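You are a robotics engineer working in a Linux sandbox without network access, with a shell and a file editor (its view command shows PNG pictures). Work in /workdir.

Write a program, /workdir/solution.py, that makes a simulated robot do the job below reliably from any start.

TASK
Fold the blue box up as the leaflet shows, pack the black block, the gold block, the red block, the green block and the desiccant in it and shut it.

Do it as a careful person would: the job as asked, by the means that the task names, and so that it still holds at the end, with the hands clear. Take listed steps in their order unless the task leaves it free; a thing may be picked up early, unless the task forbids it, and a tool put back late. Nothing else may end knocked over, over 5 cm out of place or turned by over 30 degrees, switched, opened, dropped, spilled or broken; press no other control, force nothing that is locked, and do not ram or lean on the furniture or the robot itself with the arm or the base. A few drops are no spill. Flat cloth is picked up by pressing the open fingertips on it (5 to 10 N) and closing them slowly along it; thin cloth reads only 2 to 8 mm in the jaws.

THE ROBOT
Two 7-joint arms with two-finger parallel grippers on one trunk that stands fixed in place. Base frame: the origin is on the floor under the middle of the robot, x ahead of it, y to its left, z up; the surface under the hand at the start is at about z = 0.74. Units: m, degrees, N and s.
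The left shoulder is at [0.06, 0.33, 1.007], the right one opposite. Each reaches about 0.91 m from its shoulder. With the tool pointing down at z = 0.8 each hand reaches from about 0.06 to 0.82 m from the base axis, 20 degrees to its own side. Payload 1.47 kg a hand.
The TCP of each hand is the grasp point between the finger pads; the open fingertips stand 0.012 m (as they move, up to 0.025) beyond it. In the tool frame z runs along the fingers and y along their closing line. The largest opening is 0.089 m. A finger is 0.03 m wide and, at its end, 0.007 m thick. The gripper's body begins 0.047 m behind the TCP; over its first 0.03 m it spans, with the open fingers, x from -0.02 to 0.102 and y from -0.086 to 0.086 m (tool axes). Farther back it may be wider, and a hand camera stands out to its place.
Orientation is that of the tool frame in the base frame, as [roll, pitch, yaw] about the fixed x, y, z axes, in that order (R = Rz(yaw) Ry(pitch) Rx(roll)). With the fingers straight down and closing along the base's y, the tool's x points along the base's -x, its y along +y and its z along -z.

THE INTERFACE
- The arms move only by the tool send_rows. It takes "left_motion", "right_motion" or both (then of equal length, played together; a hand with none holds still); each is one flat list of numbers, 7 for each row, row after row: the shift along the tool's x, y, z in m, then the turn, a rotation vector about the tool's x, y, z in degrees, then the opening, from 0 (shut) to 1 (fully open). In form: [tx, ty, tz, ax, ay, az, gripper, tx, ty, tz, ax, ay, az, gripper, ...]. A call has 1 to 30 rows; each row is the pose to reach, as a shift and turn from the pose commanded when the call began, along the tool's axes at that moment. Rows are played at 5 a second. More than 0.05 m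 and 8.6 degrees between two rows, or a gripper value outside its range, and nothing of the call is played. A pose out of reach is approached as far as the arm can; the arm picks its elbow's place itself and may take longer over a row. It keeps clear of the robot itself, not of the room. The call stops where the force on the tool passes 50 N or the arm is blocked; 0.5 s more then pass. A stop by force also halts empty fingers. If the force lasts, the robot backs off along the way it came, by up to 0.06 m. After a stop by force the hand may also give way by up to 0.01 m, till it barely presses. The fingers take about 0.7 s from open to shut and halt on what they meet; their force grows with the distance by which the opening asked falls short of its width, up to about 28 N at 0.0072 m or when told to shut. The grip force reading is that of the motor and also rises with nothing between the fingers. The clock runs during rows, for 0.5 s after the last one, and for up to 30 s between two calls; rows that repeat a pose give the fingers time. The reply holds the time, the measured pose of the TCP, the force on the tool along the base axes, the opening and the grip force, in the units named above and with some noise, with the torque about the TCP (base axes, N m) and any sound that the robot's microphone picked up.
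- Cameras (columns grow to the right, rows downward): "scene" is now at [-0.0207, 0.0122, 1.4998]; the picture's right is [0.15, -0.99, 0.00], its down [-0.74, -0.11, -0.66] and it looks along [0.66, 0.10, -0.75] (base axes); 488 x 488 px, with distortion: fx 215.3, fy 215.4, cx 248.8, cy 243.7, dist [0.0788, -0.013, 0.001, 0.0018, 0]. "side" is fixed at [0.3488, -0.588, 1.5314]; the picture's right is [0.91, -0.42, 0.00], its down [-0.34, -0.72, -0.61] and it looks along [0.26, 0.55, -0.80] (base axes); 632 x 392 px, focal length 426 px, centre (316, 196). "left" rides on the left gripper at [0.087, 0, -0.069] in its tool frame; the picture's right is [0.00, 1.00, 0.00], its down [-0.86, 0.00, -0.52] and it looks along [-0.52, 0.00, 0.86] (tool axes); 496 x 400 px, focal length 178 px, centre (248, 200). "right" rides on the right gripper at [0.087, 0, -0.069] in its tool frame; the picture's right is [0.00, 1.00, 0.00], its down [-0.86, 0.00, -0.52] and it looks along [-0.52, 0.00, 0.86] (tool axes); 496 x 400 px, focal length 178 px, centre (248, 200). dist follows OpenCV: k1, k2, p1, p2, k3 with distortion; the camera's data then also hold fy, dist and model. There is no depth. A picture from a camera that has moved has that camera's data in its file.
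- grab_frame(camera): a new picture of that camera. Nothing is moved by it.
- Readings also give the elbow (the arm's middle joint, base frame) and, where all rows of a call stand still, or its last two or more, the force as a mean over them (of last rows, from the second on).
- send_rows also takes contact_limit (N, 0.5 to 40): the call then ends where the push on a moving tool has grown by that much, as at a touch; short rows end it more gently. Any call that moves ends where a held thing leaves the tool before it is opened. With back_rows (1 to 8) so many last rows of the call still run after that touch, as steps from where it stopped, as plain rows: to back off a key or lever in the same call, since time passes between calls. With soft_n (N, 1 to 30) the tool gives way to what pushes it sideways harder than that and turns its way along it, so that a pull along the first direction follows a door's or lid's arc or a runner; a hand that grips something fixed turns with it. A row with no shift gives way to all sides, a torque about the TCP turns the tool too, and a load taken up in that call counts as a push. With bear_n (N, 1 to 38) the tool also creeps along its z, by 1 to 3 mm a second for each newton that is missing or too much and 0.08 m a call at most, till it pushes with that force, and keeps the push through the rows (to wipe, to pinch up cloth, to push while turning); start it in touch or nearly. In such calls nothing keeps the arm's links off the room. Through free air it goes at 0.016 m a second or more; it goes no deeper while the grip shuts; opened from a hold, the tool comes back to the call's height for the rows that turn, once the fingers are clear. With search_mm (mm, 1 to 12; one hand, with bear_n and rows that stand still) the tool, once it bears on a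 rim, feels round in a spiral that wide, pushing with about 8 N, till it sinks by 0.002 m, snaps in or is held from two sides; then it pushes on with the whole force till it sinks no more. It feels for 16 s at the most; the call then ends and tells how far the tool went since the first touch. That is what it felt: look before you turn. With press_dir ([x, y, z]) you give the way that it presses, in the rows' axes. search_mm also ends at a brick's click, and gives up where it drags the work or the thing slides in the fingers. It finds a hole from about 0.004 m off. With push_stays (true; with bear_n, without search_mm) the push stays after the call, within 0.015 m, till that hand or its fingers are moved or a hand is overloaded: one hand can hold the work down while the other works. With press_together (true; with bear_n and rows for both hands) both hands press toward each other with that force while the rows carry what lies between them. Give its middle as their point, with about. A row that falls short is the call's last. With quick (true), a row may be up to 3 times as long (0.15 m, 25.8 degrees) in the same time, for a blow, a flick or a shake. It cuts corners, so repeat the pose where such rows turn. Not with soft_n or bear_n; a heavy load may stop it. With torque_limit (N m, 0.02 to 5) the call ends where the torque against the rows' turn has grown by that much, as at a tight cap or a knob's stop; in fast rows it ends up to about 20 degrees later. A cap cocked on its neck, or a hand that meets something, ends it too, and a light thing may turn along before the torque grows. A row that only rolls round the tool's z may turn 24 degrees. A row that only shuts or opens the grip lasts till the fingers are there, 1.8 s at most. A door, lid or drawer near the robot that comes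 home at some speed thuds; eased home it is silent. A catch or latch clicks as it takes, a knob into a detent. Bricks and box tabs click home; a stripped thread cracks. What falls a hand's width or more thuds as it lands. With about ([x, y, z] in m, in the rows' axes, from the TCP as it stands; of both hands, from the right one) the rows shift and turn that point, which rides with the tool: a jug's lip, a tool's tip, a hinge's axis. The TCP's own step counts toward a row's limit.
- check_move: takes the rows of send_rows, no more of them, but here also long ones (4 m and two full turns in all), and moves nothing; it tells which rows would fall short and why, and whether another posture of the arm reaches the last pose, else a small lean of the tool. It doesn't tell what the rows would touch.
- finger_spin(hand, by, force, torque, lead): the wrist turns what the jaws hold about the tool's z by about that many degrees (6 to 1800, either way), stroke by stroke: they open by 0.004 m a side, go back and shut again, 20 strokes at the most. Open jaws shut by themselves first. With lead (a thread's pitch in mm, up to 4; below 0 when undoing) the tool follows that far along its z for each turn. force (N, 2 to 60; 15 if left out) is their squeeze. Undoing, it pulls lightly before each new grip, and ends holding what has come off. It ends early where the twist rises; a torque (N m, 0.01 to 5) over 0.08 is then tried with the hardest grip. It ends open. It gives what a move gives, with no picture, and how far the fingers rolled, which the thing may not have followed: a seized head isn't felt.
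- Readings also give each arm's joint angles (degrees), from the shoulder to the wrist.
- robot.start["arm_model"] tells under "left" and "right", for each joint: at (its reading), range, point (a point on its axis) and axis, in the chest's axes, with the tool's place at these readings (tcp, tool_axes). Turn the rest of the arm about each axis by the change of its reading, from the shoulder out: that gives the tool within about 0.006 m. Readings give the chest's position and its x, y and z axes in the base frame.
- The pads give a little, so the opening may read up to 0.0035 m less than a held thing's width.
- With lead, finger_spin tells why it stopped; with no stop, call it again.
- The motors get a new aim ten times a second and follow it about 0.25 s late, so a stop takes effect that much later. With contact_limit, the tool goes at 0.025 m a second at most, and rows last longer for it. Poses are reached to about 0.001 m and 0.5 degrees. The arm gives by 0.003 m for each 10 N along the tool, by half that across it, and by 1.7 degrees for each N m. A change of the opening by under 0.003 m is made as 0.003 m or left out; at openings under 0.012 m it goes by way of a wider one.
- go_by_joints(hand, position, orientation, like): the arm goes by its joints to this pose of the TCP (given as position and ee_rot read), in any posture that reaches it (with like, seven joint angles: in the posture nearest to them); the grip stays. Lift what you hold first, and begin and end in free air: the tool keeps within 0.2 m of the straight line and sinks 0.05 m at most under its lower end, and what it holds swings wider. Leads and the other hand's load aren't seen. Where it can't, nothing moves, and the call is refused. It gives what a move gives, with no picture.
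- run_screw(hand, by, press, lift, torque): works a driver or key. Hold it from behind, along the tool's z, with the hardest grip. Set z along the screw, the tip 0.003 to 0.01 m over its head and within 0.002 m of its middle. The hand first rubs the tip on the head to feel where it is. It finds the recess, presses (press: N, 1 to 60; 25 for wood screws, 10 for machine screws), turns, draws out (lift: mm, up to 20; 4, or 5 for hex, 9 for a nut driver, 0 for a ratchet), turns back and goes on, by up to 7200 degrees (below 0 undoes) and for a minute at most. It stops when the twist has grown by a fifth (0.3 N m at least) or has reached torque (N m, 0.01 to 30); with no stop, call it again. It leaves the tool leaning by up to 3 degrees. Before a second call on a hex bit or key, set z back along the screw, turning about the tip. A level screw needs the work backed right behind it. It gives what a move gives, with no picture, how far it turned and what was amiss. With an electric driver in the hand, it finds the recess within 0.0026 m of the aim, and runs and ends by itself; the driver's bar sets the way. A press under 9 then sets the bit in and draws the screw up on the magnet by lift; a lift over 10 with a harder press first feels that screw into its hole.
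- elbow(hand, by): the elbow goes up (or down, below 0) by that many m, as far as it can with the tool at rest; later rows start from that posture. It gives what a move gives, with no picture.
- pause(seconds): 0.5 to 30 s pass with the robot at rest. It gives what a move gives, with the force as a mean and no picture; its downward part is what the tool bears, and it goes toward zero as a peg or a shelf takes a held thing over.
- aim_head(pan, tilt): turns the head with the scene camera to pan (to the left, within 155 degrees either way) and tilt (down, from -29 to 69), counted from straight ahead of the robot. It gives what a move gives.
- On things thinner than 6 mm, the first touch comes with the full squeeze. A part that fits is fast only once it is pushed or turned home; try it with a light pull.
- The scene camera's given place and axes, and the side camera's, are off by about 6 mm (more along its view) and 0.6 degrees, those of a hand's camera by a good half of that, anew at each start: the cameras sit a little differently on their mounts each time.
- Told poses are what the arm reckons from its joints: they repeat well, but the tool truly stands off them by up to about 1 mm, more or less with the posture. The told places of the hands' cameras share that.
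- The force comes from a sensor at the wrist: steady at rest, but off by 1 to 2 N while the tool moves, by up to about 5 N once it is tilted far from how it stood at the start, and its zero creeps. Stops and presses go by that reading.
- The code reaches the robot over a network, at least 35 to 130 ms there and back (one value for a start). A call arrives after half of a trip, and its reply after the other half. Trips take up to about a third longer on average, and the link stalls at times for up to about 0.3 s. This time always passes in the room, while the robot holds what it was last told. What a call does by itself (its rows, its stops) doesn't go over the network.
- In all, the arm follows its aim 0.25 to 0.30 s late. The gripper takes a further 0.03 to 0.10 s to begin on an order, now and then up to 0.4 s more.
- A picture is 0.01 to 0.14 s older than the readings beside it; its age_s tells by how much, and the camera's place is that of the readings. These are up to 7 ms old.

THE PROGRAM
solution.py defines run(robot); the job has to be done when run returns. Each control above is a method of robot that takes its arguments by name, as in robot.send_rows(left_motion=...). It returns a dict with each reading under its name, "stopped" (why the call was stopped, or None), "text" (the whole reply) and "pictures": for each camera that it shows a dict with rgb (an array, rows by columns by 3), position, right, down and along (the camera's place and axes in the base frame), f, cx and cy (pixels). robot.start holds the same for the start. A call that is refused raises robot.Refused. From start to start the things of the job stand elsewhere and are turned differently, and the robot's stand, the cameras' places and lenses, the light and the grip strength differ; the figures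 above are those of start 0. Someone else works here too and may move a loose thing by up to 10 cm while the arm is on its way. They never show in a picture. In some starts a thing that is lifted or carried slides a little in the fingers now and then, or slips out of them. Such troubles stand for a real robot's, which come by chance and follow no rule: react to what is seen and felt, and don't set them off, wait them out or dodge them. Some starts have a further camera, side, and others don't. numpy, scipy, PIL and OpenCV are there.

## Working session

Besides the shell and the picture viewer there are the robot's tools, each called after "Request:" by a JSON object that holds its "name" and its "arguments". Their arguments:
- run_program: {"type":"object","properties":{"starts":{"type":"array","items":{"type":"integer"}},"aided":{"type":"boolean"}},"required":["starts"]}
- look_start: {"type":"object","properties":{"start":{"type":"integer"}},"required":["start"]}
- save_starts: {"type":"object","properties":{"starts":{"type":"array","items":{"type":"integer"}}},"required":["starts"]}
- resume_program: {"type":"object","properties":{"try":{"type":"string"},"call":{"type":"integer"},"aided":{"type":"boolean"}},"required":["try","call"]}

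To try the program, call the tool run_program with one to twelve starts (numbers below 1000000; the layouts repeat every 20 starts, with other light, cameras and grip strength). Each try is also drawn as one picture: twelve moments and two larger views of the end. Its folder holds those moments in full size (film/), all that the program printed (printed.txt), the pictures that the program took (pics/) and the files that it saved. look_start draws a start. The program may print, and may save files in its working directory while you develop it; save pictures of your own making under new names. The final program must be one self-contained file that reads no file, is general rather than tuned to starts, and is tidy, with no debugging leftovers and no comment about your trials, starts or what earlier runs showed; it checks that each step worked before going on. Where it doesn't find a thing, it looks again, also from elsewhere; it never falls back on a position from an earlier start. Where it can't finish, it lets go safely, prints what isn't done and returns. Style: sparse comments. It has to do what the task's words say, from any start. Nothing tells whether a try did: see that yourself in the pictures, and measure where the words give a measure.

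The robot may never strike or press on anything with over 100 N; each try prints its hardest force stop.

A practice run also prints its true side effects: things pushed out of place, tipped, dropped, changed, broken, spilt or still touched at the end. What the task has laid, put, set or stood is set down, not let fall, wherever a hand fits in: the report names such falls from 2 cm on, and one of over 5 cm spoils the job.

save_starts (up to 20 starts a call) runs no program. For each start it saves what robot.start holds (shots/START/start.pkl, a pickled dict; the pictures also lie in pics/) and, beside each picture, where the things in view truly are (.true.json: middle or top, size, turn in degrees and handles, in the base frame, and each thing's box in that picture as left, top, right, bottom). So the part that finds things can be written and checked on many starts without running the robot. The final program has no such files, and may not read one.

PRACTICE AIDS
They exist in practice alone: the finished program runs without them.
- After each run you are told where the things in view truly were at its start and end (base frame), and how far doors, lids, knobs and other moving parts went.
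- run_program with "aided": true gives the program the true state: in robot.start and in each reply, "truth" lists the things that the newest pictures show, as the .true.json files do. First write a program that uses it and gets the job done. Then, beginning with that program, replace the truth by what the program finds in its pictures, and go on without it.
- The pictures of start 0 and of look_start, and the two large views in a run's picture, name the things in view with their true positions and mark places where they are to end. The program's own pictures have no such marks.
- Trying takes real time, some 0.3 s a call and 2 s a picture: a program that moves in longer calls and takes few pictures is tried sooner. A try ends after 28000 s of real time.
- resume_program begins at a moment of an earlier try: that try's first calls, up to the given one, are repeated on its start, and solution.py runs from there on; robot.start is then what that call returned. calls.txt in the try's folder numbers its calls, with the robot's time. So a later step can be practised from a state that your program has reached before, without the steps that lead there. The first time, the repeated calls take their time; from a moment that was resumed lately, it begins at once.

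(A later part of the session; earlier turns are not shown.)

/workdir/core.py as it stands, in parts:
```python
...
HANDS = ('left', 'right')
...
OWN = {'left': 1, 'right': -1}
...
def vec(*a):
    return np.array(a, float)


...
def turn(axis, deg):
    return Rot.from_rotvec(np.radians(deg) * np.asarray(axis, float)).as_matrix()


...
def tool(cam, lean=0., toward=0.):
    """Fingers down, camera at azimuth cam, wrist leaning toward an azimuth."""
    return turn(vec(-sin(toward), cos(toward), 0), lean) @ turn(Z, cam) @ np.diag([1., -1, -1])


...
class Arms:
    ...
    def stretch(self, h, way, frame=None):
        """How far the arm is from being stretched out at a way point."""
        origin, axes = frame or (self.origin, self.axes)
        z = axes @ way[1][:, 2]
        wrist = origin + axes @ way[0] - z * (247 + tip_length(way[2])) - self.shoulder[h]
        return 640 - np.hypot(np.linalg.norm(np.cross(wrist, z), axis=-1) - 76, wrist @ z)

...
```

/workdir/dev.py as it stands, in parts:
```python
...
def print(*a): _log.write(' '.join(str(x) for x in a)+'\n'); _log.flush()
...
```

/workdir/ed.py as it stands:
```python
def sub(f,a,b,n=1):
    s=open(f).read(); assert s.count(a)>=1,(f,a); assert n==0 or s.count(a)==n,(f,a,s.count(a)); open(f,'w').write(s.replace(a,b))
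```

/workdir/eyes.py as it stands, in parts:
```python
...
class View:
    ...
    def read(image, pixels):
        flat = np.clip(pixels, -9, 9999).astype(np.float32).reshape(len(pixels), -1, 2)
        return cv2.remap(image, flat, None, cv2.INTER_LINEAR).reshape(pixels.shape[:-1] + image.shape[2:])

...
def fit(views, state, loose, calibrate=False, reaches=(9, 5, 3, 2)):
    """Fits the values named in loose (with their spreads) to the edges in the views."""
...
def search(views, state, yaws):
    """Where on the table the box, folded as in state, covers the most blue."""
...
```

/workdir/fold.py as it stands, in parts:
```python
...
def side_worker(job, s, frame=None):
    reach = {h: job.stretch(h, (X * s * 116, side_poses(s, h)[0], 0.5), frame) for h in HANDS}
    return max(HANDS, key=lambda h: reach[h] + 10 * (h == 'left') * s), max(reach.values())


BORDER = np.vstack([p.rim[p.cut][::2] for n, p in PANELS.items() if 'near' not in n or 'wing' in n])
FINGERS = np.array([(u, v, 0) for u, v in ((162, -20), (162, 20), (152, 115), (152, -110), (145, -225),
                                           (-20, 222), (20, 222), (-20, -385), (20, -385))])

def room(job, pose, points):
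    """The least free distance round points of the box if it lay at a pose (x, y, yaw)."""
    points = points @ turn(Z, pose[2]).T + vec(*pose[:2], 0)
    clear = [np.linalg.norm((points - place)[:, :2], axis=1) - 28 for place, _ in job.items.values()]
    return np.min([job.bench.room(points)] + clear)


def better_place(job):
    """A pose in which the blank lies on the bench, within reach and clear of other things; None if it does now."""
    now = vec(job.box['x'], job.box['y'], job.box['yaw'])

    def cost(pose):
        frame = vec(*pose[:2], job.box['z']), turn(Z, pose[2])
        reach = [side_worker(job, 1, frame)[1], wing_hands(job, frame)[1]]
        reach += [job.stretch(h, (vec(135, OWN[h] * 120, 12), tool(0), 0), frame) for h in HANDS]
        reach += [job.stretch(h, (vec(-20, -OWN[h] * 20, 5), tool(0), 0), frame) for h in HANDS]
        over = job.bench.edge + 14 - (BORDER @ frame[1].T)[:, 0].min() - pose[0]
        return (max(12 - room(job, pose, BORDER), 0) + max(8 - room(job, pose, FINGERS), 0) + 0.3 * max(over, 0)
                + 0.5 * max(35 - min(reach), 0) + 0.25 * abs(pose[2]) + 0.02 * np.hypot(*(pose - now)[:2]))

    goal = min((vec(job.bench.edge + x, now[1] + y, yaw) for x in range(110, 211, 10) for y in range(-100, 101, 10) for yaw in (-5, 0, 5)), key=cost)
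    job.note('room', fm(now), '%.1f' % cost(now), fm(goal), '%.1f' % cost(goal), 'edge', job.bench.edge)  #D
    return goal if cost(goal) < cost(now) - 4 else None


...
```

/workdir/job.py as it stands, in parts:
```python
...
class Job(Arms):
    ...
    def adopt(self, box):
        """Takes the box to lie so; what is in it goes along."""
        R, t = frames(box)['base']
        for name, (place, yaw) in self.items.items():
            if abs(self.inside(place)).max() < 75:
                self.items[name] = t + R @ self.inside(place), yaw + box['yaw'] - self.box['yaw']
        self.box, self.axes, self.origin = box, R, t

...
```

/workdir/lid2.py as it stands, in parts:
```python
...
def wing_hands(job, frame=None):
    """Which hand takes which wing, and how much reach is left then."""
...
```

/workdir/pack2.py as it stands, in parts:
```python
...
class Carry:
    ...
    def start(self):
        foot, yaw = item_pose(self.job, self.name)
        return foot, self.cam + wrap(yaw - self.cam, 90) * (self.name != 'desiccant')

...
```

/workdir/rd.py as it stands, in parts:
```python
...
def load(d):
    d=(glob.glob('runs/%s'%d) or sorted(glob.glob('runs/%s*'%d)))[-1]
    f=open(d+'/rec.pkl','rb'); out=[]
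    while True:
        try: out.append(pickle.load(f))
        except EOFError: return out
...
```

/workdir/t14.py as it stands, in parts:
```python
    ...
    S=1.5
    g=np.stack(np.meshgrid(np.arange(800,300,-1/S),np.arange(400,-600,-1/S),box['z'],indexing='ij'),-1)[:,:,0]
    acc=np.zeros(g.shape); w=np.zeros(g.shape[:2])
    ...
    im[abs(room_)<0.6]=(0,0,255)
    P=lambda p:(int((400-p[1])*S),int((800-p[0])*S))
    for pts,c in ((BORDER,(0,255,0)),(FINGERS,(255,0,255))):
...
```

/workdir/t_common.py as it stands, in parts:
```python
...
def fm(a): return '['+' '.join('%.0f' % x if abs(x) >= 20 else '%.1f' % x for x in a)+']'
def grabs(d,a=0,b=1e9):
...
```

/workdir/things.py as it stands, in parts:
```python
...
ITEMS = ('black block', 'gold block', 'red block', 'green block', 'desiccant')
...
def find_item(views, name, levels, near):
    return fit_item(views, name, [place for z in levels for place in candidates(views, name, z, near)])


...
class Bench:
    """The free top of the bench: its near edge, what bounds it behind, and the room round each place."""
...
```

View /workdir/v/a.png

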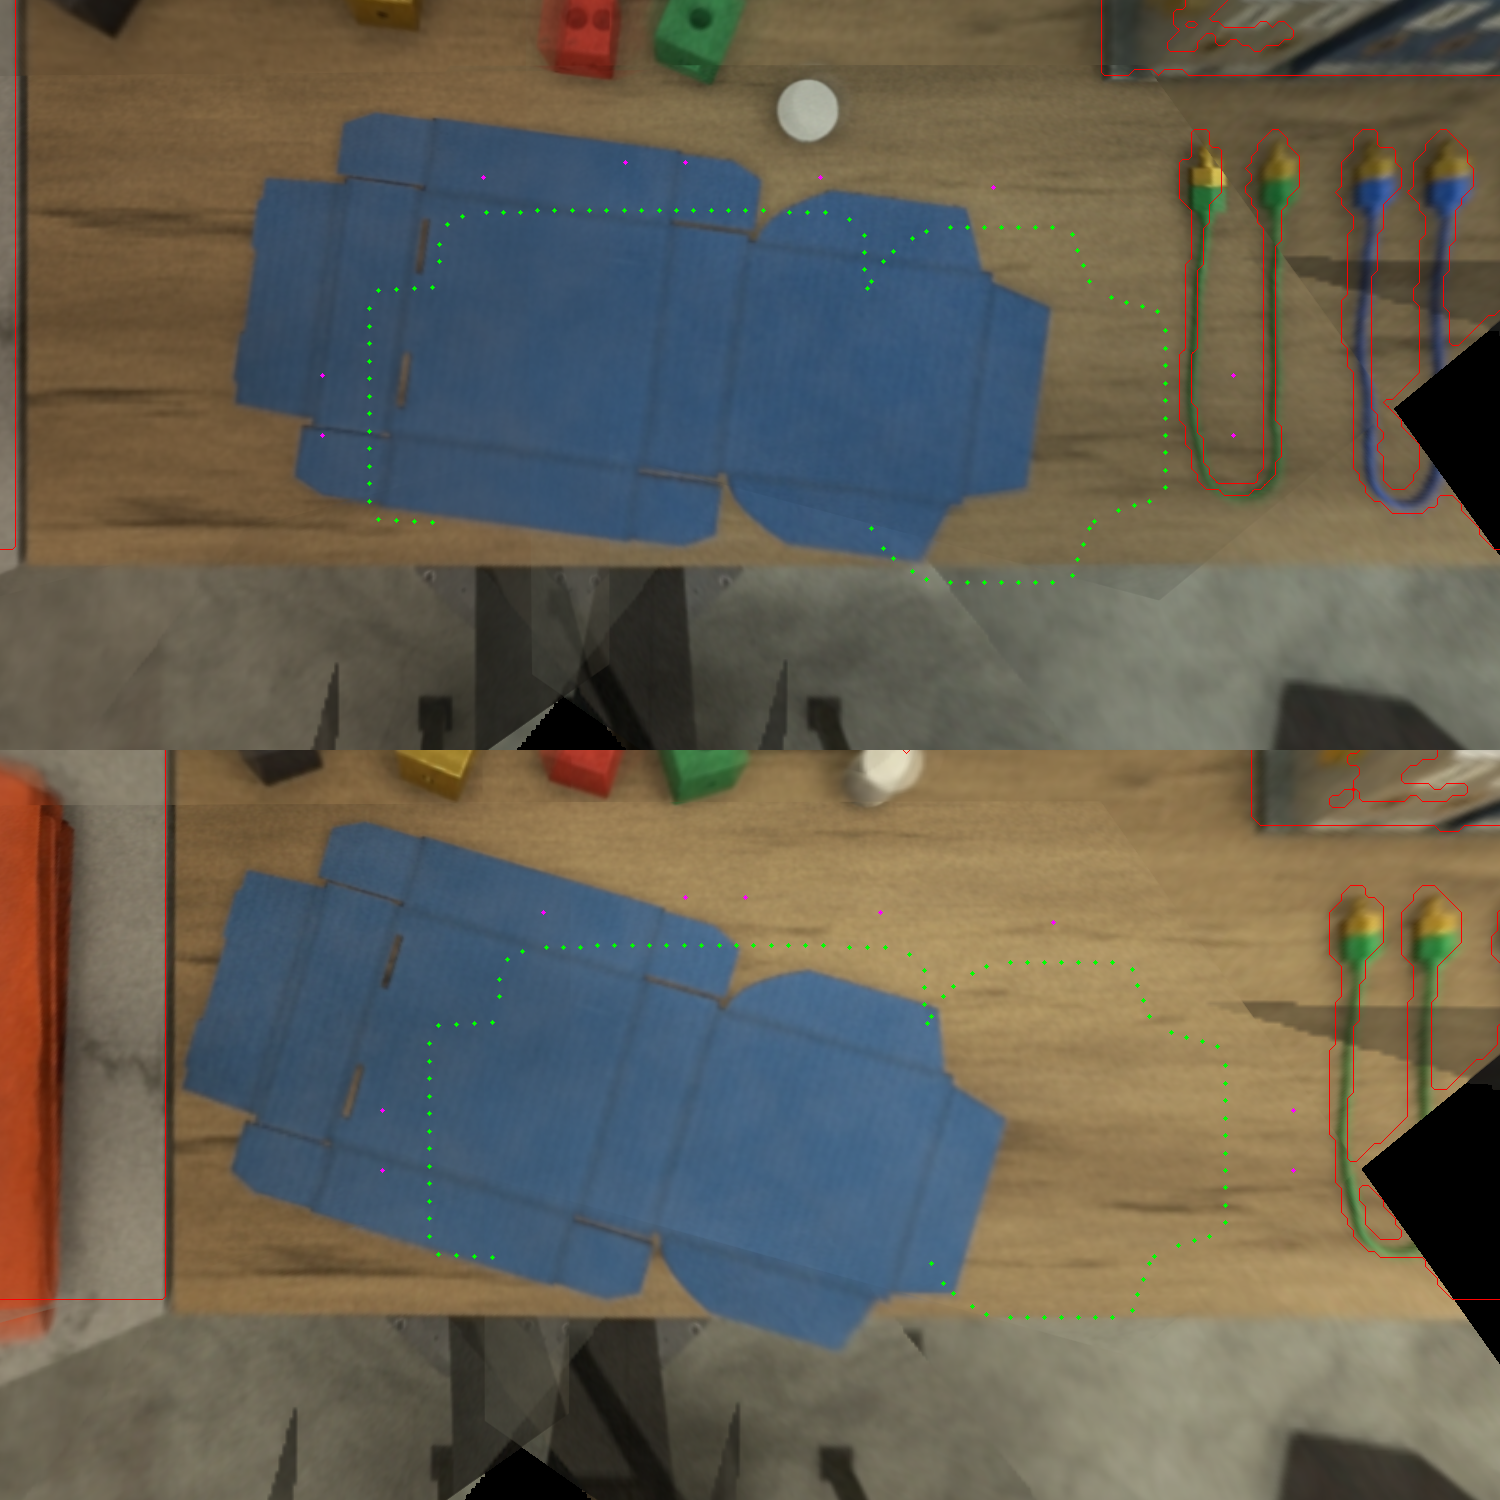

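```bash
cd /workdir && cat t_common.py t_plan.py; python3 - <<'E'
import pickle
s=pickle.load(open('shots/15/start.pkl','rb'))
print(s['chest position'], s['arm_model']['left']['point'][0])
E
grep -n "short\|out of reach" runs/059_start35/log.txt runs/061_start15/log.txt runs/059_start24/log.txt runs/060_start2017/log.txt | cut -c1-220
```

```text
import json,glob,pickle,time,sys
exec(open('core.py').read()+open('eyes.py').read()+open('things.py').read())
from rd import load
FLAT={**{n:0. for n in PANELS},'x':480.,'y':0.,'z':740.,'yaw':0.}
def fm(a): return '['+' '.join('%.0f' % x if abs(x) >= 20 else '%.1f' % x for x in a)+']'
def grabs(d,a=0,b=1e9):
    R=load(d); out=[]; T={}; A=Arms.__new__(Arms)
    for i,r in enumerate(R):
        T={**T,**r['T']}
        if r['call']!='grab_frame': A.last=r
        if r['call']=='grab_frame' and a<=r['time']<=b:
            n=list(r['pictures'])[0]
            v=View(n,r['pictures'][n],r['w'][HANDS.index(n)] if n in HANDS else 0,R[-1]['fix'].get(n,np.zeros(6)),R[-1]['wood'].get(n))
            v.before=r['box']; v.after=next((q['box'] for q in R[i:] if q['call']!='grab_frame'),r['box']); v.T=T; v.t=r['time']; v.raw=r['pictures'][n]['rgb']
            for h in set(HANDS)-{n}:
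                for body in A.bodies(h): v.hide(body)
            v.fresh=r['T']; out.append(v)
    return out
def draw(v,state=None,k=2,items=()):
    im=cv2.resize((v.raw*(0.6+0.4*v.free[...,None]))[...,::-1].astype('u1'),None,fx=k,fy=k,interpolation=cv2.INTER_CUBIC)
    dot=lambda p,c: cv2.circle(im,tuple(np.int32((p+.5)*k*8-4)),10,c,-1,cv2.LINE_AA,3)
    if state:
        i,f,at,normal=outline(v,state)
        off,fall=v.find_edges(v.tone,at,normal,2)
        for p,o,fl,n in zip(at,off,fall,normal): dot(p,(0,255,0) if fl>16 and abs(o)<1 else (0,255,255) if fl>16 else (0,0,255))
    for n,place,yaw in items:
        R=turn(Z,yaw); pts=rim(n,(v.pose()[0]-place)@R,False)[0]
        for p in v.project(pts@R.T+place): dot(p,(255,0,255))
    cv2.putText(im,'%s %.0f'%(v.name,v.t),(5,20),0,0.6,(0,0,255),2)
    return im
def sheet(ims,cols,out='v/a.png'):
    while len(ims)%cols: ims.append(ims[0]*0)
    cv2.imwrite(out,np.vstack([np.hstack(ims[r:r+cols]) for r in range(0,len(ims),cols)]))
import json,glob,pickle,time
exec(open('core.py').read()); exec(open('steps.py').read()); exec(open('pack.py').read())
class Rb: pass
for s in range(20):
    T={}
    for f in glob.glob(f'shots/{s}/pics/*.true.json'):
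        for t in json.load(open(f))['things']: T[t['name']]=t
    rb=Rb(); rb.start=pickle.load(open(f'shots/{s}/start.pkl','rb')); A=Arms(rb)
    b=T['blue box']; A.origin=vec(*b['centre'][:2],.74)*1000; A.axes=turn(Z,b['yaw']-180)
    P={n:(A.axes.T@(vec(*T[n]['centre'])*1000-A.origin),T[n]['yaw']-b['yaw']+180,0) for n in ITEMS}
    out='%2d'%s; t=time.time()
    for n in ITEMS:
        p,yaw,_=P.pop(n)
        sol=box_solids()+[x for k,v in P.items() for x in item_solids(k,*v)]
        pl=plan_carry(A,n,p,yaw,sol)[0]
        out+=' | %s %4.0f %2.0f %2.0f: %2.0f %2.0f %3.0f'%(pl['hand'][0],*pl['note'])
        P[n]=(SLOTS[n],0,3)
    print(out,'%.0fs'%(time.time()-t))
[-0.0, 0.0001, 1.0071] [0.06, 0.33, 0.0]
runs/061_start15/log.txt:204:   !! 985.9 ['right hand out of reach, approached as far as the arm can: row 22 (row 22: the arm is stretched; short by 0.009 m and 2.0 degrees)']
runs/061_start15/log.txt:205:   !! 987.4 ['right hand out of reach, approached as far as the arm can: row 1 (row 1: the arm is stretched; short by 0.039 m and 5.0 degrees)']
runs/061_start15/log.txt:208:   !! 988.7 ['right hand out of reach, approached as far as the arm can: row 1 (row 1: the arm is stretched; short by 0.013 m and 0.0 degrees)']
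runs/059_start24/log.txt:142:   !! 743.9 ['right hand out of reach, approached as far as the arm can: row 5 (row 5: the arm is stretched; short by 0.006 m and 1.0 degrees)']
```

```bash
cd /workdir && cat > t15.py <<'E'
from t_common import *
exec(open('job.py').read()+open('fold.py').read()+open('lid2.py').read()+open('pack2.py').read())
def rebuild(d):
    G=grabs(d,0,26); box=G[-1].after
    views=[v for v in G if v.name in HANDS][-6:]
    class Rb: start=pickle.load(open('shots/15/start.pkl','rb'))
    J=Job(Rb()); J.note=lambda *a,**k: print(*a); J.adopt(box)
    for n in ITEMS:
        p,yy,s=find_item(views,n,[box['z']],vec(box['x'],box['y'],box['z']))
        if s>.5: J.items[n]=(p,yy)
    J.bench=Bench(views,box,J.items)
    return J
if __name__=='__main__':
    job=rebuild(sys.argv[1])
    for yaw in (0,5,10):
      for y in range(-80,130,20):
        pose=vec(float(sys.argv[2]),y,yaw); frame = vec(*pose[:2], job.box['z']), turn(Z, pose[2])
        reach = [side_worker(job, 1, frame)[1], wing_hands(job, frame)[1]]
        reach += [job.stretch(h, (vec(135, OWN[h] * 120, 12), tool(0), 0), frame) for h in HANDS]
        reach += [job.stretch(h, (vec(-20, -OWN[h] * 20, 5), tool(0), 0), frame) for h in HANDS]
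        print(yaw,y,fm(reach),side_worker(job,1,frame)[0],wing_hands(job,frame)[0][1],'%.0f %.0f'%(room(job,pose,BORDER),room(job,pose,FINGERS)), '%.0f'%(job.bench.edge + 14 - (BORDER @ frame[1].T)[:, 0].min() - pose[0]))
E
python3 t15.py 061_start15 530
```

```text
0 -80 [44 44 45 97 93 191] right right -4 13 22
0 -60 [36 38 53 93 107 181] right right -5 -5 22
0 -40 [28 33 61 87 120 170] right right 8 14 22
0 -20 [19.0 26 68 82 133 158] right right 28 6 22
0 0 [9.9 19.2 75 76 146 146] left right 40 2 22
0 20 [18.7 11.7 81 69 158 134] left right 46 23 22
0 40 [27 3.8 87 61 169 121] left right 48 39 22
0 60 [36 -4.7 92 53 180 107] left right 45 26 22
0 80 [43 -13.6 97 45 191 94] left right 45 19 22
0 100 [50 -23 101 36 201 80] left right 45 20 22
0 120 [57 -33 104 27 210 65] left right 45 29 22
5 -80 [39 18.8 59 85 91 194] right right -4 14 5
5 -60 [31 20 68 80 105 183] right right -4 -4 5
5 -40 [22 21 75 75 118 172] right right 6 3 5
5 -20 [13.4 14.9 83 69 131 160] left right 26 6 5
5 0 [16.3 7.6 89 62 143 148] left right 33 2 5
5 20 [25 -0.1 95 55 155 136] left right 34 23 5
5 40 [33 -8.4 101 47 167 123] left right 29 16 5
5 60 [41 -17.1 106 39 178 110] left right 28 3 5
5 80 [49 -26 110 31 189 96] left right 26 0 5
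5 100 [55 -36 113 22 199 82] left right 24 10 5
5 120 [62 -46 116 12.2 208 68] left right 23 26 5
10 -80 [35 -6.1 75 73 88 196] right right -5 6 11
10 -60 [27 -5.2 83 68 102 185] right right -4 -5 11
10 -40 [18.0 -4.8 90 62 115 174] right right 3 -0 11
10 -20 [14.9 -4.9 97 56 128 163] left right 21 -4 11
10 0 [24 -5.6 104 49 141 151] left right 22 9 11
10 20 [32 -11.2 110 42 153 138] left right 16 12 11
10 40 [40 -19.7 115 34 164 125] left right 12 -7 11
10 60 [48 -29 119 26 175 112] left right 8 -18 11
10 80 [55 -38 123 17.0 186 99] left right 5 -5 11
10 100 [61 -48 127 7.8 196 85] left right 1 14 11
10 120 [67 -30 129 -1.9 206 70] left left 4 32 11
```

```bash
cd /workdir && mkdir -p old/061 && cp core.py eyes.py things.py job.py dev.py fold.py lid2.py pack2.py main.py faults.py old/061/ && python3 - <<'E'
from ed import sub
sub('fold.py','''FINGERS = np.array([(u, v, 0) for u, v in ((162, -20), (162, 20), (152, 115), (152, -110), (145, -225),
                                           (-20, 222), (20, 222), (-20, -385), (20, -385))])''',
'''FINGERS = np.array([(162, -20, 0), (162, 20, 0), (152, 115, 0), (152, -110, 0), (145, -225, 0)]
                   + [(u, v, 0) for u in (-20, 20) for v in (206, 222, -355, -368, -380)])''')
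sub('fold.py','''        return (max(12 - room(job, pose, BORDER), 0) + max(8 - room(job, pose, FINGERS), 0) + 0.3 * max(over, 0)''',
'''        return (2 * max(12 - room(job, pose, BORDER), 0) + 2 * max(8 - room(job, pose, FINGERS), 0) + 0.25 * max(over, 0)''')
sub('fold.py','''for x in range(110, 211, 10) for y in range(-100, 101, 10)''','''for x in range(100, 211, 10) for y in range(-120, 121, 10)''')
E
cat > t16.py <<'E'
from t15 import *
import re,os
seen=set()
for d in sorted(glob.glob('runs/06[01]_*'))+sorted(glob.glob('runs/059_*')):
    n=int(d.split('start')[1])%20
    if n in seen and n not in (15,4,17,9): continue
    seen.add(n)
    job=rebuild(d[5:]); 
    L=[l for l in open(d+'/log.txt') if ' room [' in l][0]
    x,y,yaw=map(float,re.search(r'room \[(.*?)\]',L).group(1).split())
    job.adopt({**job.box,'x':x,'y':y,'yaw':yaw})
    job.note=lambda *a,**k: None
    g=better_place(job); pose=vec(x,y,yaw) if g is None else g
    frame = vec(*pose[:2], job.box['z']), turn(Z, pose[2])
    reach = [side_worker(job, 1, frame)[1], wing_hands(job, frame)[1]]
    job.adopt({**job.box,'x':pose[0]-1.5,'y':pose[1]-1.5,'yaw':pose[2]+.4}); g2=better_place(job)
    print(n,L[6:].strip()[:62],'->',fm(pose),fm(reach),'%.0f %.0f'%(room(job,pose,BORDER),room(job,pose,FINGERS)),None if g2 is None else fm(g2))
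E
python3 t16.py
```

```text
4 room [568 -10.6 -13.1] 33.9 [540 -81 0.0] 5.7 edge 420.0 -> [520 -41 5.0] [32 31] 58 19 None
17 room [599 74 -16.8] 58.6 [530 -26 5.0] 14.6 edge 420.0 -> [520 -46 5.0] [34 31] 95 64 None
10 room [465 15.2 -11.3] 38.5 [452 15.2 0.0] 0.3 edge 272.0 -> [452 15.2 0.0] [85 85] 17 10 None
18 room [501 -5.0 12.7] 35.6 [500 -25 0.0] 0.4 edge 320.0 -> [500 -25 0.0] [48 56] 19 10 None
19 room [531 66 -11.8] 19.9 [502 26 0.0] 1.9 edge 372.0 -> [502 26 0.0] [46 35] 20 43 None
16 room [419 92 -11.1] 13.1 [412 132 0.0] 0.8 edge 272.0 -> [412 132 0.0] [172 59] 14 29 None
1 room [377 160 -3.3] 0.8 [372 160 0.0] 0.1 edge 212.0 -> [377 160 -3.3] [212 79] 29 38 None
2 room [484 -143 0.0] 0.0 [480 -143 0.0] 0.1 edge 320.0 -> [484 -143 0.0] [108 41] 19 15 None
5 room [474 201 -14.2] 40.4 [428 151 0.0] 1.4 edge 268.0 -> [428 151 0.0] [164 35] 41 10 None
9 room [575 145 -11.5] 80.7 [498 45 0.0] 5.4 edge 368.0 -> [498 35 0.0] [54 35] 64 32 None
11 room [412 -63 -23] 30.6 [408 -63 0.0] 0.1 edge 268.0 -> [408 -63 0.0] [147 141] 43 38 None
13 room [433 -60 17.1] 36.8 [438 -60 0.0] 0.1 edge 268.0 -> [428 -60 0.0] [128 135] 47 21 None
0 room [527 -18.6 -33] 62.2 [512 -29 0.0] 0.4 edge 372.0 -> [512 -29 0.0] [39 46] 32 22 None
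12 room [565 -0.6 -3.2] 55.4 [498 19.4 0.0] 2.2 edge 368.0 -> [488 49 0.0] [69 38] 49 9 None
14 room [512 53 -14.9] 16.9 [480 53 0.0] 0.6 edge 320.0 -> [480 53 0.0] [78 43] 33 14 None
15 room [575 42 -8.2] 33.8 [530 -38 0.0] 14.5 edge 420.0 -> [520 12.0 0.0] [24 24] 53 20 None
3 room [413 48 -24] 39.9 [396 58 0.0] 0.4 edge 216.0 -> [396 58 0.0] [155 114] 28 15 None
6 room [502 -84 -2.8] 15.2 [480 -84 0.0] 0.4 edge 320.0 -> [504 16.0 5.0] [47 25] 6 13 None
7 room [434 -1.8 -21] 43.2 [422 -1.8 0.0] 0.2 edge 272.0 -> [422 -1.8 0.0] [104 119] 32 8 None
8 room [415 76 -6.3] 7.0 [412 46 0.0] 0.6 edge 272.0 -> [392 86 0.0] [172 102] -10 9 None
4 room [563 -13.6 -13.3] 32.4 [540 -84 0.0] 5.7 edge 420.0 -> [520 -44 5.0] [33 31] 55 16 None
15 room [577 42 -8.9] 35.7 [530 -28 0.0] 14.6 edge 420.0 -> [520 12.0 0.0] [24 24] 52 20 None
17 room [593 73 -16.9] 56.1 [530 -27 5.0] 14.2 edge 420.0 -> [520 -47 5.0] [34 31] 97 61 None
```

```bash
cd /workdir && head -12 runs/061_start8/log.txt | cut -c1-150; head -12 runs/061_start6/log.txt | cut -c1-150; sed -i 's/np.arange(800,300,-1\/S)/np.arange(pose[0]+270,pose[0]-230,-1\/S)/; s/(800-p\[0\])/(pose[0]+270-p[0])/' t14.py; python3 t14.py 061_start6:480:-84:0 061_start8:412:46:0
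```

```text
  5.7 unwind left [70 -25 -50] [-3.0 6.6 -0.2 100 -0.2 73 -93]
 10.9 unwind right [86 -20 -51] [-2.9 6.5 -0.7 98 0.2 76 -94]
 23.9 survey 0.88 [0.4 -2.4 4.1 -0.2 -0.3 0.3] [2.2 0.2 2.0 -0.5 -0.0 -0.0]
    black 0.73 [718 314] [-1.8 -3.0 2.1]
    gold  1.00 [628 192] [0.6 0.2 0.3]
    red b 0.97 [629 -73] [-0.4 -1.4 0.2]
    green 0.96 [634 86] [0.1 -0.6 -0.5]
    desic 0.89 [577 -148] [-1.1 0.2 0.0]
 23.9 STEP folding the near side call 16 real 34 cpu 5
FAULT box [96 -4.4 0.0] -1
 32.1 unwind left [-1.6 -13.2 21] [-3.1 9.8 -0.2 111 0.0 59 -3.4]
 35.9  box [416 78 -4.5] 0.79 [0.6 -0.6 -0.5]
   !! 5.5 ['left hand out of reach, approached as far as the arm can: row 10 (row 10: joint 7 at its end (1 is at the shoulder); short by 0.003 m and 
 11.8 unwind left [-28 7.4 -11.8] [-3.1 6.4 -0.2 101 -0.1 73 -94]
 17.1 unwind right [77 -37 -45] [-4.8 6.7 1.5 101 -0.3 72 -93]
 31.3 survey 0.88 [-1.3 -3.9 2.2 0.0 -0.3 -0.0] [1.2 -2.5 -2.2 -0.1 0.3 0.0]
    black 0.70 [696 235] [0.4 -2.1 1.7]
    gold  0.97 [678 106] [1.6 0.1 0.3]
    red b 1.00 [690 -49] [-0.1 0.3 0.1]
    green 0.97 [674 -130] [0.5 -0.5 -0.7]
    desic 0.97 [663 -277] [0.0 -0.4 -0.0]
 31.3 STEP folding the near side call 16 real 41 cpu 5
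 40.6  box [508 -87 -4.0] 0.78 [1.6 -1.5 -0.0]
 52.4  box [502 -85 -3.7] 0.70 [1.3 -0.9 -0.7]
```

View /workdir/v/a.png

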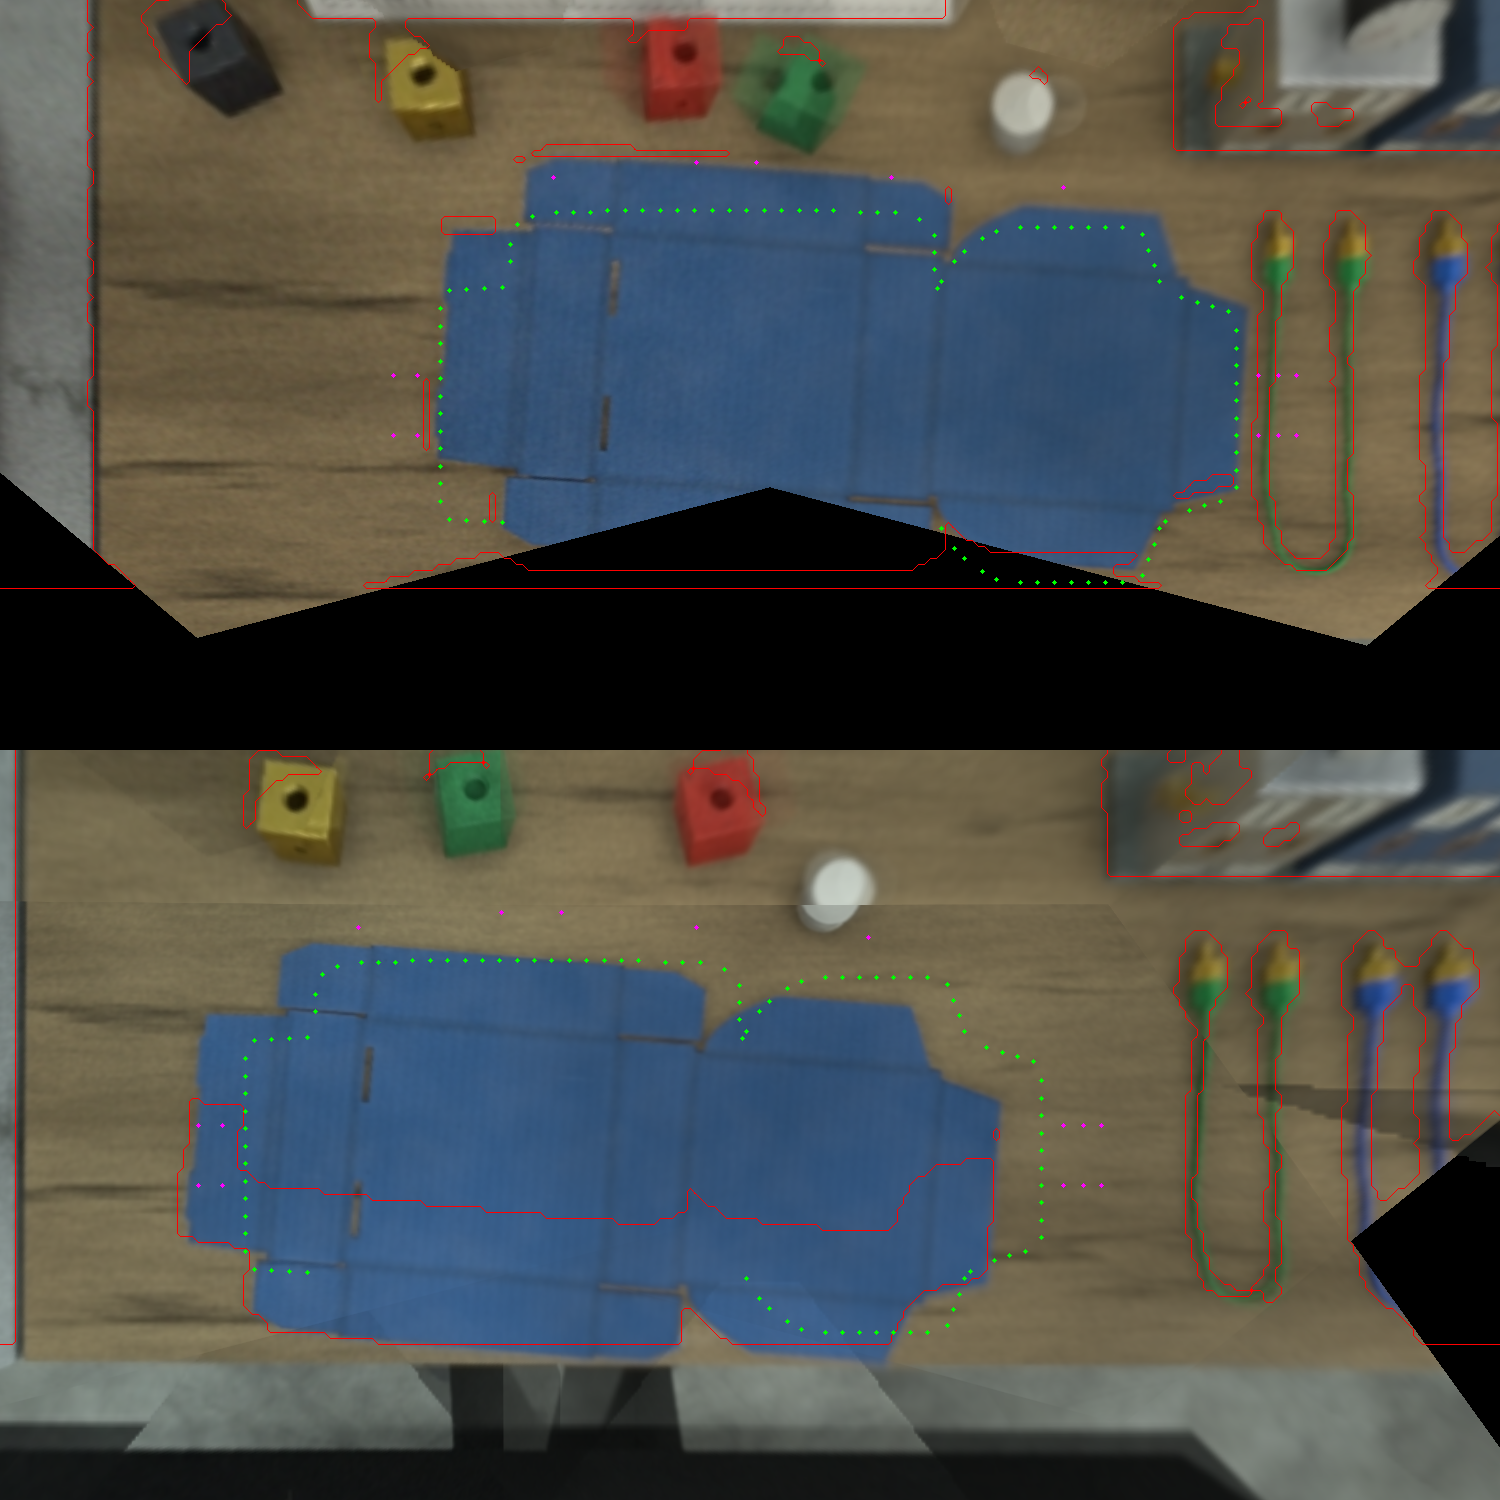

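```bash
cd /workdir && python3 - <<'E'
from ed import sub
sub('t15.py','''    G=grabs(d,0,26); box=G[-1].after
    views=[v for v in G if v.name in HANDS][-6:]''','''    t=[float(l.split()[0]) for l in open('runs/'+d+'/log.txt') if ' survey ' in l][-1]
    G=grabs(d,0,t+.05)
    views=[v for v in G if v.name in HANDS][-6:]
    box=fit(views, search(views, G[-1].before, np.arange(-45, 46, 3.))[0], dict(x=20, y=20, z=1, yaw=5))[0]''')
E
python3 t16.py; grep -n "floor\|lift" runs/059_start26/log.txt runs/061_start6/log.txt | cut -c1-170
```

```text
4 room [568 -10.6 -13.1] 33.9 [540 -81 0.0] 5.7 edge 420.0 -> [520 -41 5.0] [32 31] 58 19 None
17 room [599 74 -16.8] 58.6 [530 -26 5.0] 14.6 edge 420.0 -> [520 -46 5.0] [34 31] 95 64 None
10 room [465 15.2 -11.3] 38.5 [452 15.2 0.0] 0.3 edge 272.0 -> [452 15.2 0.0] [85 85] 17 10 None
18 room [501 -5.0 12.7] 35.6 [500 -25 0.0] 0.4 edge 320.0 -> [500 -25 0.0] [48 56] 19 10 None
19 room [531 66 -11.8] 19.9 [502 26 0.0] 1.9 edge 372.0 -> [502 26 0.0] [46 35] 20 43 None
16 room [419 92 -11.1] 13.1 [412 132 0.0] 0.8 edge 272.0 -> [412 132 0.0] [172 59] 14 29 None
1 room [377 160 -3.3] 0.8 [372 160 0.0] 0.1 edge 212.0 -> [377 160 -3.3] [212 79] 29 38 None
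2 room [484 -143 0.0] 0.0 [480 -143 0.0] 0.1 edge 320.0 -> [484 -143 0.0] [108 41] 19 15 None
5 room [474 201 -14.2] 40.4 [428 151 0.0] 1.4 edge 268.0 -> [428 151 0.0] [164 35] 41 10 None
9 room [575 145 -11.5] 80.7 [498 45 0.0] 5.4 edge 368.0 -> [498 35 0.0] [54 35] 64 32 None
11 room [412 -63 -23] 30.6 [408 -63 0.0] 0.1 edge 268.0 -> [408 -63 0.0] [147 141] 43 38 None
13 room [433 -60 17.1] 36.8 [438 -60 0.0] 0.1 edge 268.0 -> [428 -60 0.0] [128 135] 47 21 None
0 room [527 -18.6 -33] 62.2 [512 -29 0.0] 0.4 edge 372.0 -> [512 -29 0.0] [39 46] 32 22 None
12 room [565 -0.6 -3.2] 55.4 [498 19.4 0.0] 2.2 edge 368.0 -> [488 49 0.0] [69 38] 49 9 None
14 room [512 53 -14.9] 16.9 [480 53 0.0] 0.6 edge 320.0 -> [480 53 0.0] [78 43] 33 14 None
15 room [575 42 -8.2] 33.8 [530 -38 0.0] 14.5 edge 420.0 -> [520 12.0 0.0] [24 24] 53 20 None
3 room [413 48 -24] 39.9 [396 58 0.0] 0.4 edge 216.0 -> [396 58 0.0] [155 114] 28 15 None
6 room [502 -84 -2.8] 15.2 [480 -84 0.0] 0.4 edge 320.0 -> [480 -44 0.0] [74 81] 37 11 None
7 room [434 -1.8 -21] 43.2 [422 -1.8 0.0] 0.2 edge 272.0 -> [422 -1.8 0.0] [104 119] 32 8 None
8 room [415 76 -6.3] 7.0 [412 46 0.0] 0.6 edge 272.0 -> [412 46 0.0] [135 106] 18 9 None
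4 room [563 -13.6 -13.3] 32.4 [540 -84 0.0] 5.7 edge 420.0 -> [520 -44 5.0] [33 31] 55 16 None
15 room [577 42 -8.9] 35.7 [530 -28 0.0] 14.6 edge 420.0 -> [520 12.0 0.0] [24 24] 52 20 None
17 room [593 73 -16.9] 56.1 [530 -27 5.0] 14.2 edge 420.0 -> [520 -47 5.0] [34 31] 97 61 None
runs/059_start26/log.txt:12: 50.3   floor -0.1 [-0.0 2.6]
runs/059_start26/log.txt:13: 58.8   lift [45 -0.3] [15.8 10.6] -0:16 3:11 9:13 17:13 26:15
runs/059_start26/log.txt:14: 71.0   lift [43 -0.2] [13.4 4.0] 6:14 12:13 20:15 27:15 37:16 50:15
runs/059_start26/log.txt:26:138.2   floor -1.2 [0.3 3.9]
runs/059_start26/log.txt:27:144.8   lift [44 0.8] [12.3 0.3] 2:12 9:13 18:13 27:13
runs/059_start26/log.txt:28:157.0   lift [44 4.3] [14.6 1.2] 14:14 21:14 29:13 39:13 47:11 52:9
runs/059_start26/log.txt:47:302.9   floor -0.4 [-0.2 1.8]
runs/059_start26/log.txt:48:311.8   lift [51 0.3] [5.3 5.2] 1:5 7:8 15:9 24:10 34:10 44:8
runs/059_start26/log.txt:49:322.6   lift [51 0.6] [8.4 2.0] 17:9 26:11 36:10 45:10 54:6
runs/059_start26/log.txt:63:392.4   floor -0.4 [0.1 1.9]
runs/059_start26/log.txt:64:405.3   lift [253 -0.1] [7.4 1.3] 0:7 6:5 12:5 17:5 23:6 29:3 33:4
runs/061_start6/log.txt:13: 59.7   floor -0.2 [-0.1 2.5]
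runs/061_start6/log.txt:14: 68.1   lift [48 -0.0] [19.9 11.2] 0:20 3:14 11:14 19:16 27:15
runs/061_start6/log.txt:15: 80.0   lift [46 0.1] [17.1 6.4] 7:18 14:15 22:15 31:15 43:14 54:9
runs/061_start6/log.txt:27:148.7   floor -0.4 [0.0 1.8]
runs/061_start6/log.txt:28:155.2   lift [44 2.6] [14.3 -0.8] 4:14 11:12 19:13 28:12
runs/061_start6/log.txt:29:166.7   lift [45 8.2] [13.4 1.1] 18:13 25:13 33:13 41:12 49:10 53:9
runs/061_start6/log.txt:48:326.7   floor -0.0 [0.1 3.0]
runs/061_start6/log.txt:49:335.4   lift [52 0.5] [7.4 4.5] 1:7 6:9 15:10 24:9 35:11 44:8
runs/061_start6/log.txt:50:346.0   lift [52 0.3] [11.5 2.1] 16:12 26:11 36:11 46:10 54:6
runs/061_start6/log.txt:64:419.8   floor 0.2 [0.0 3.5]
runs/061_start6/log.txt:65:433.3   lift [251 0.4] [5.3 3.0] 0:5 6:6 11:6 17:5 23:4 29:5 35:3
```

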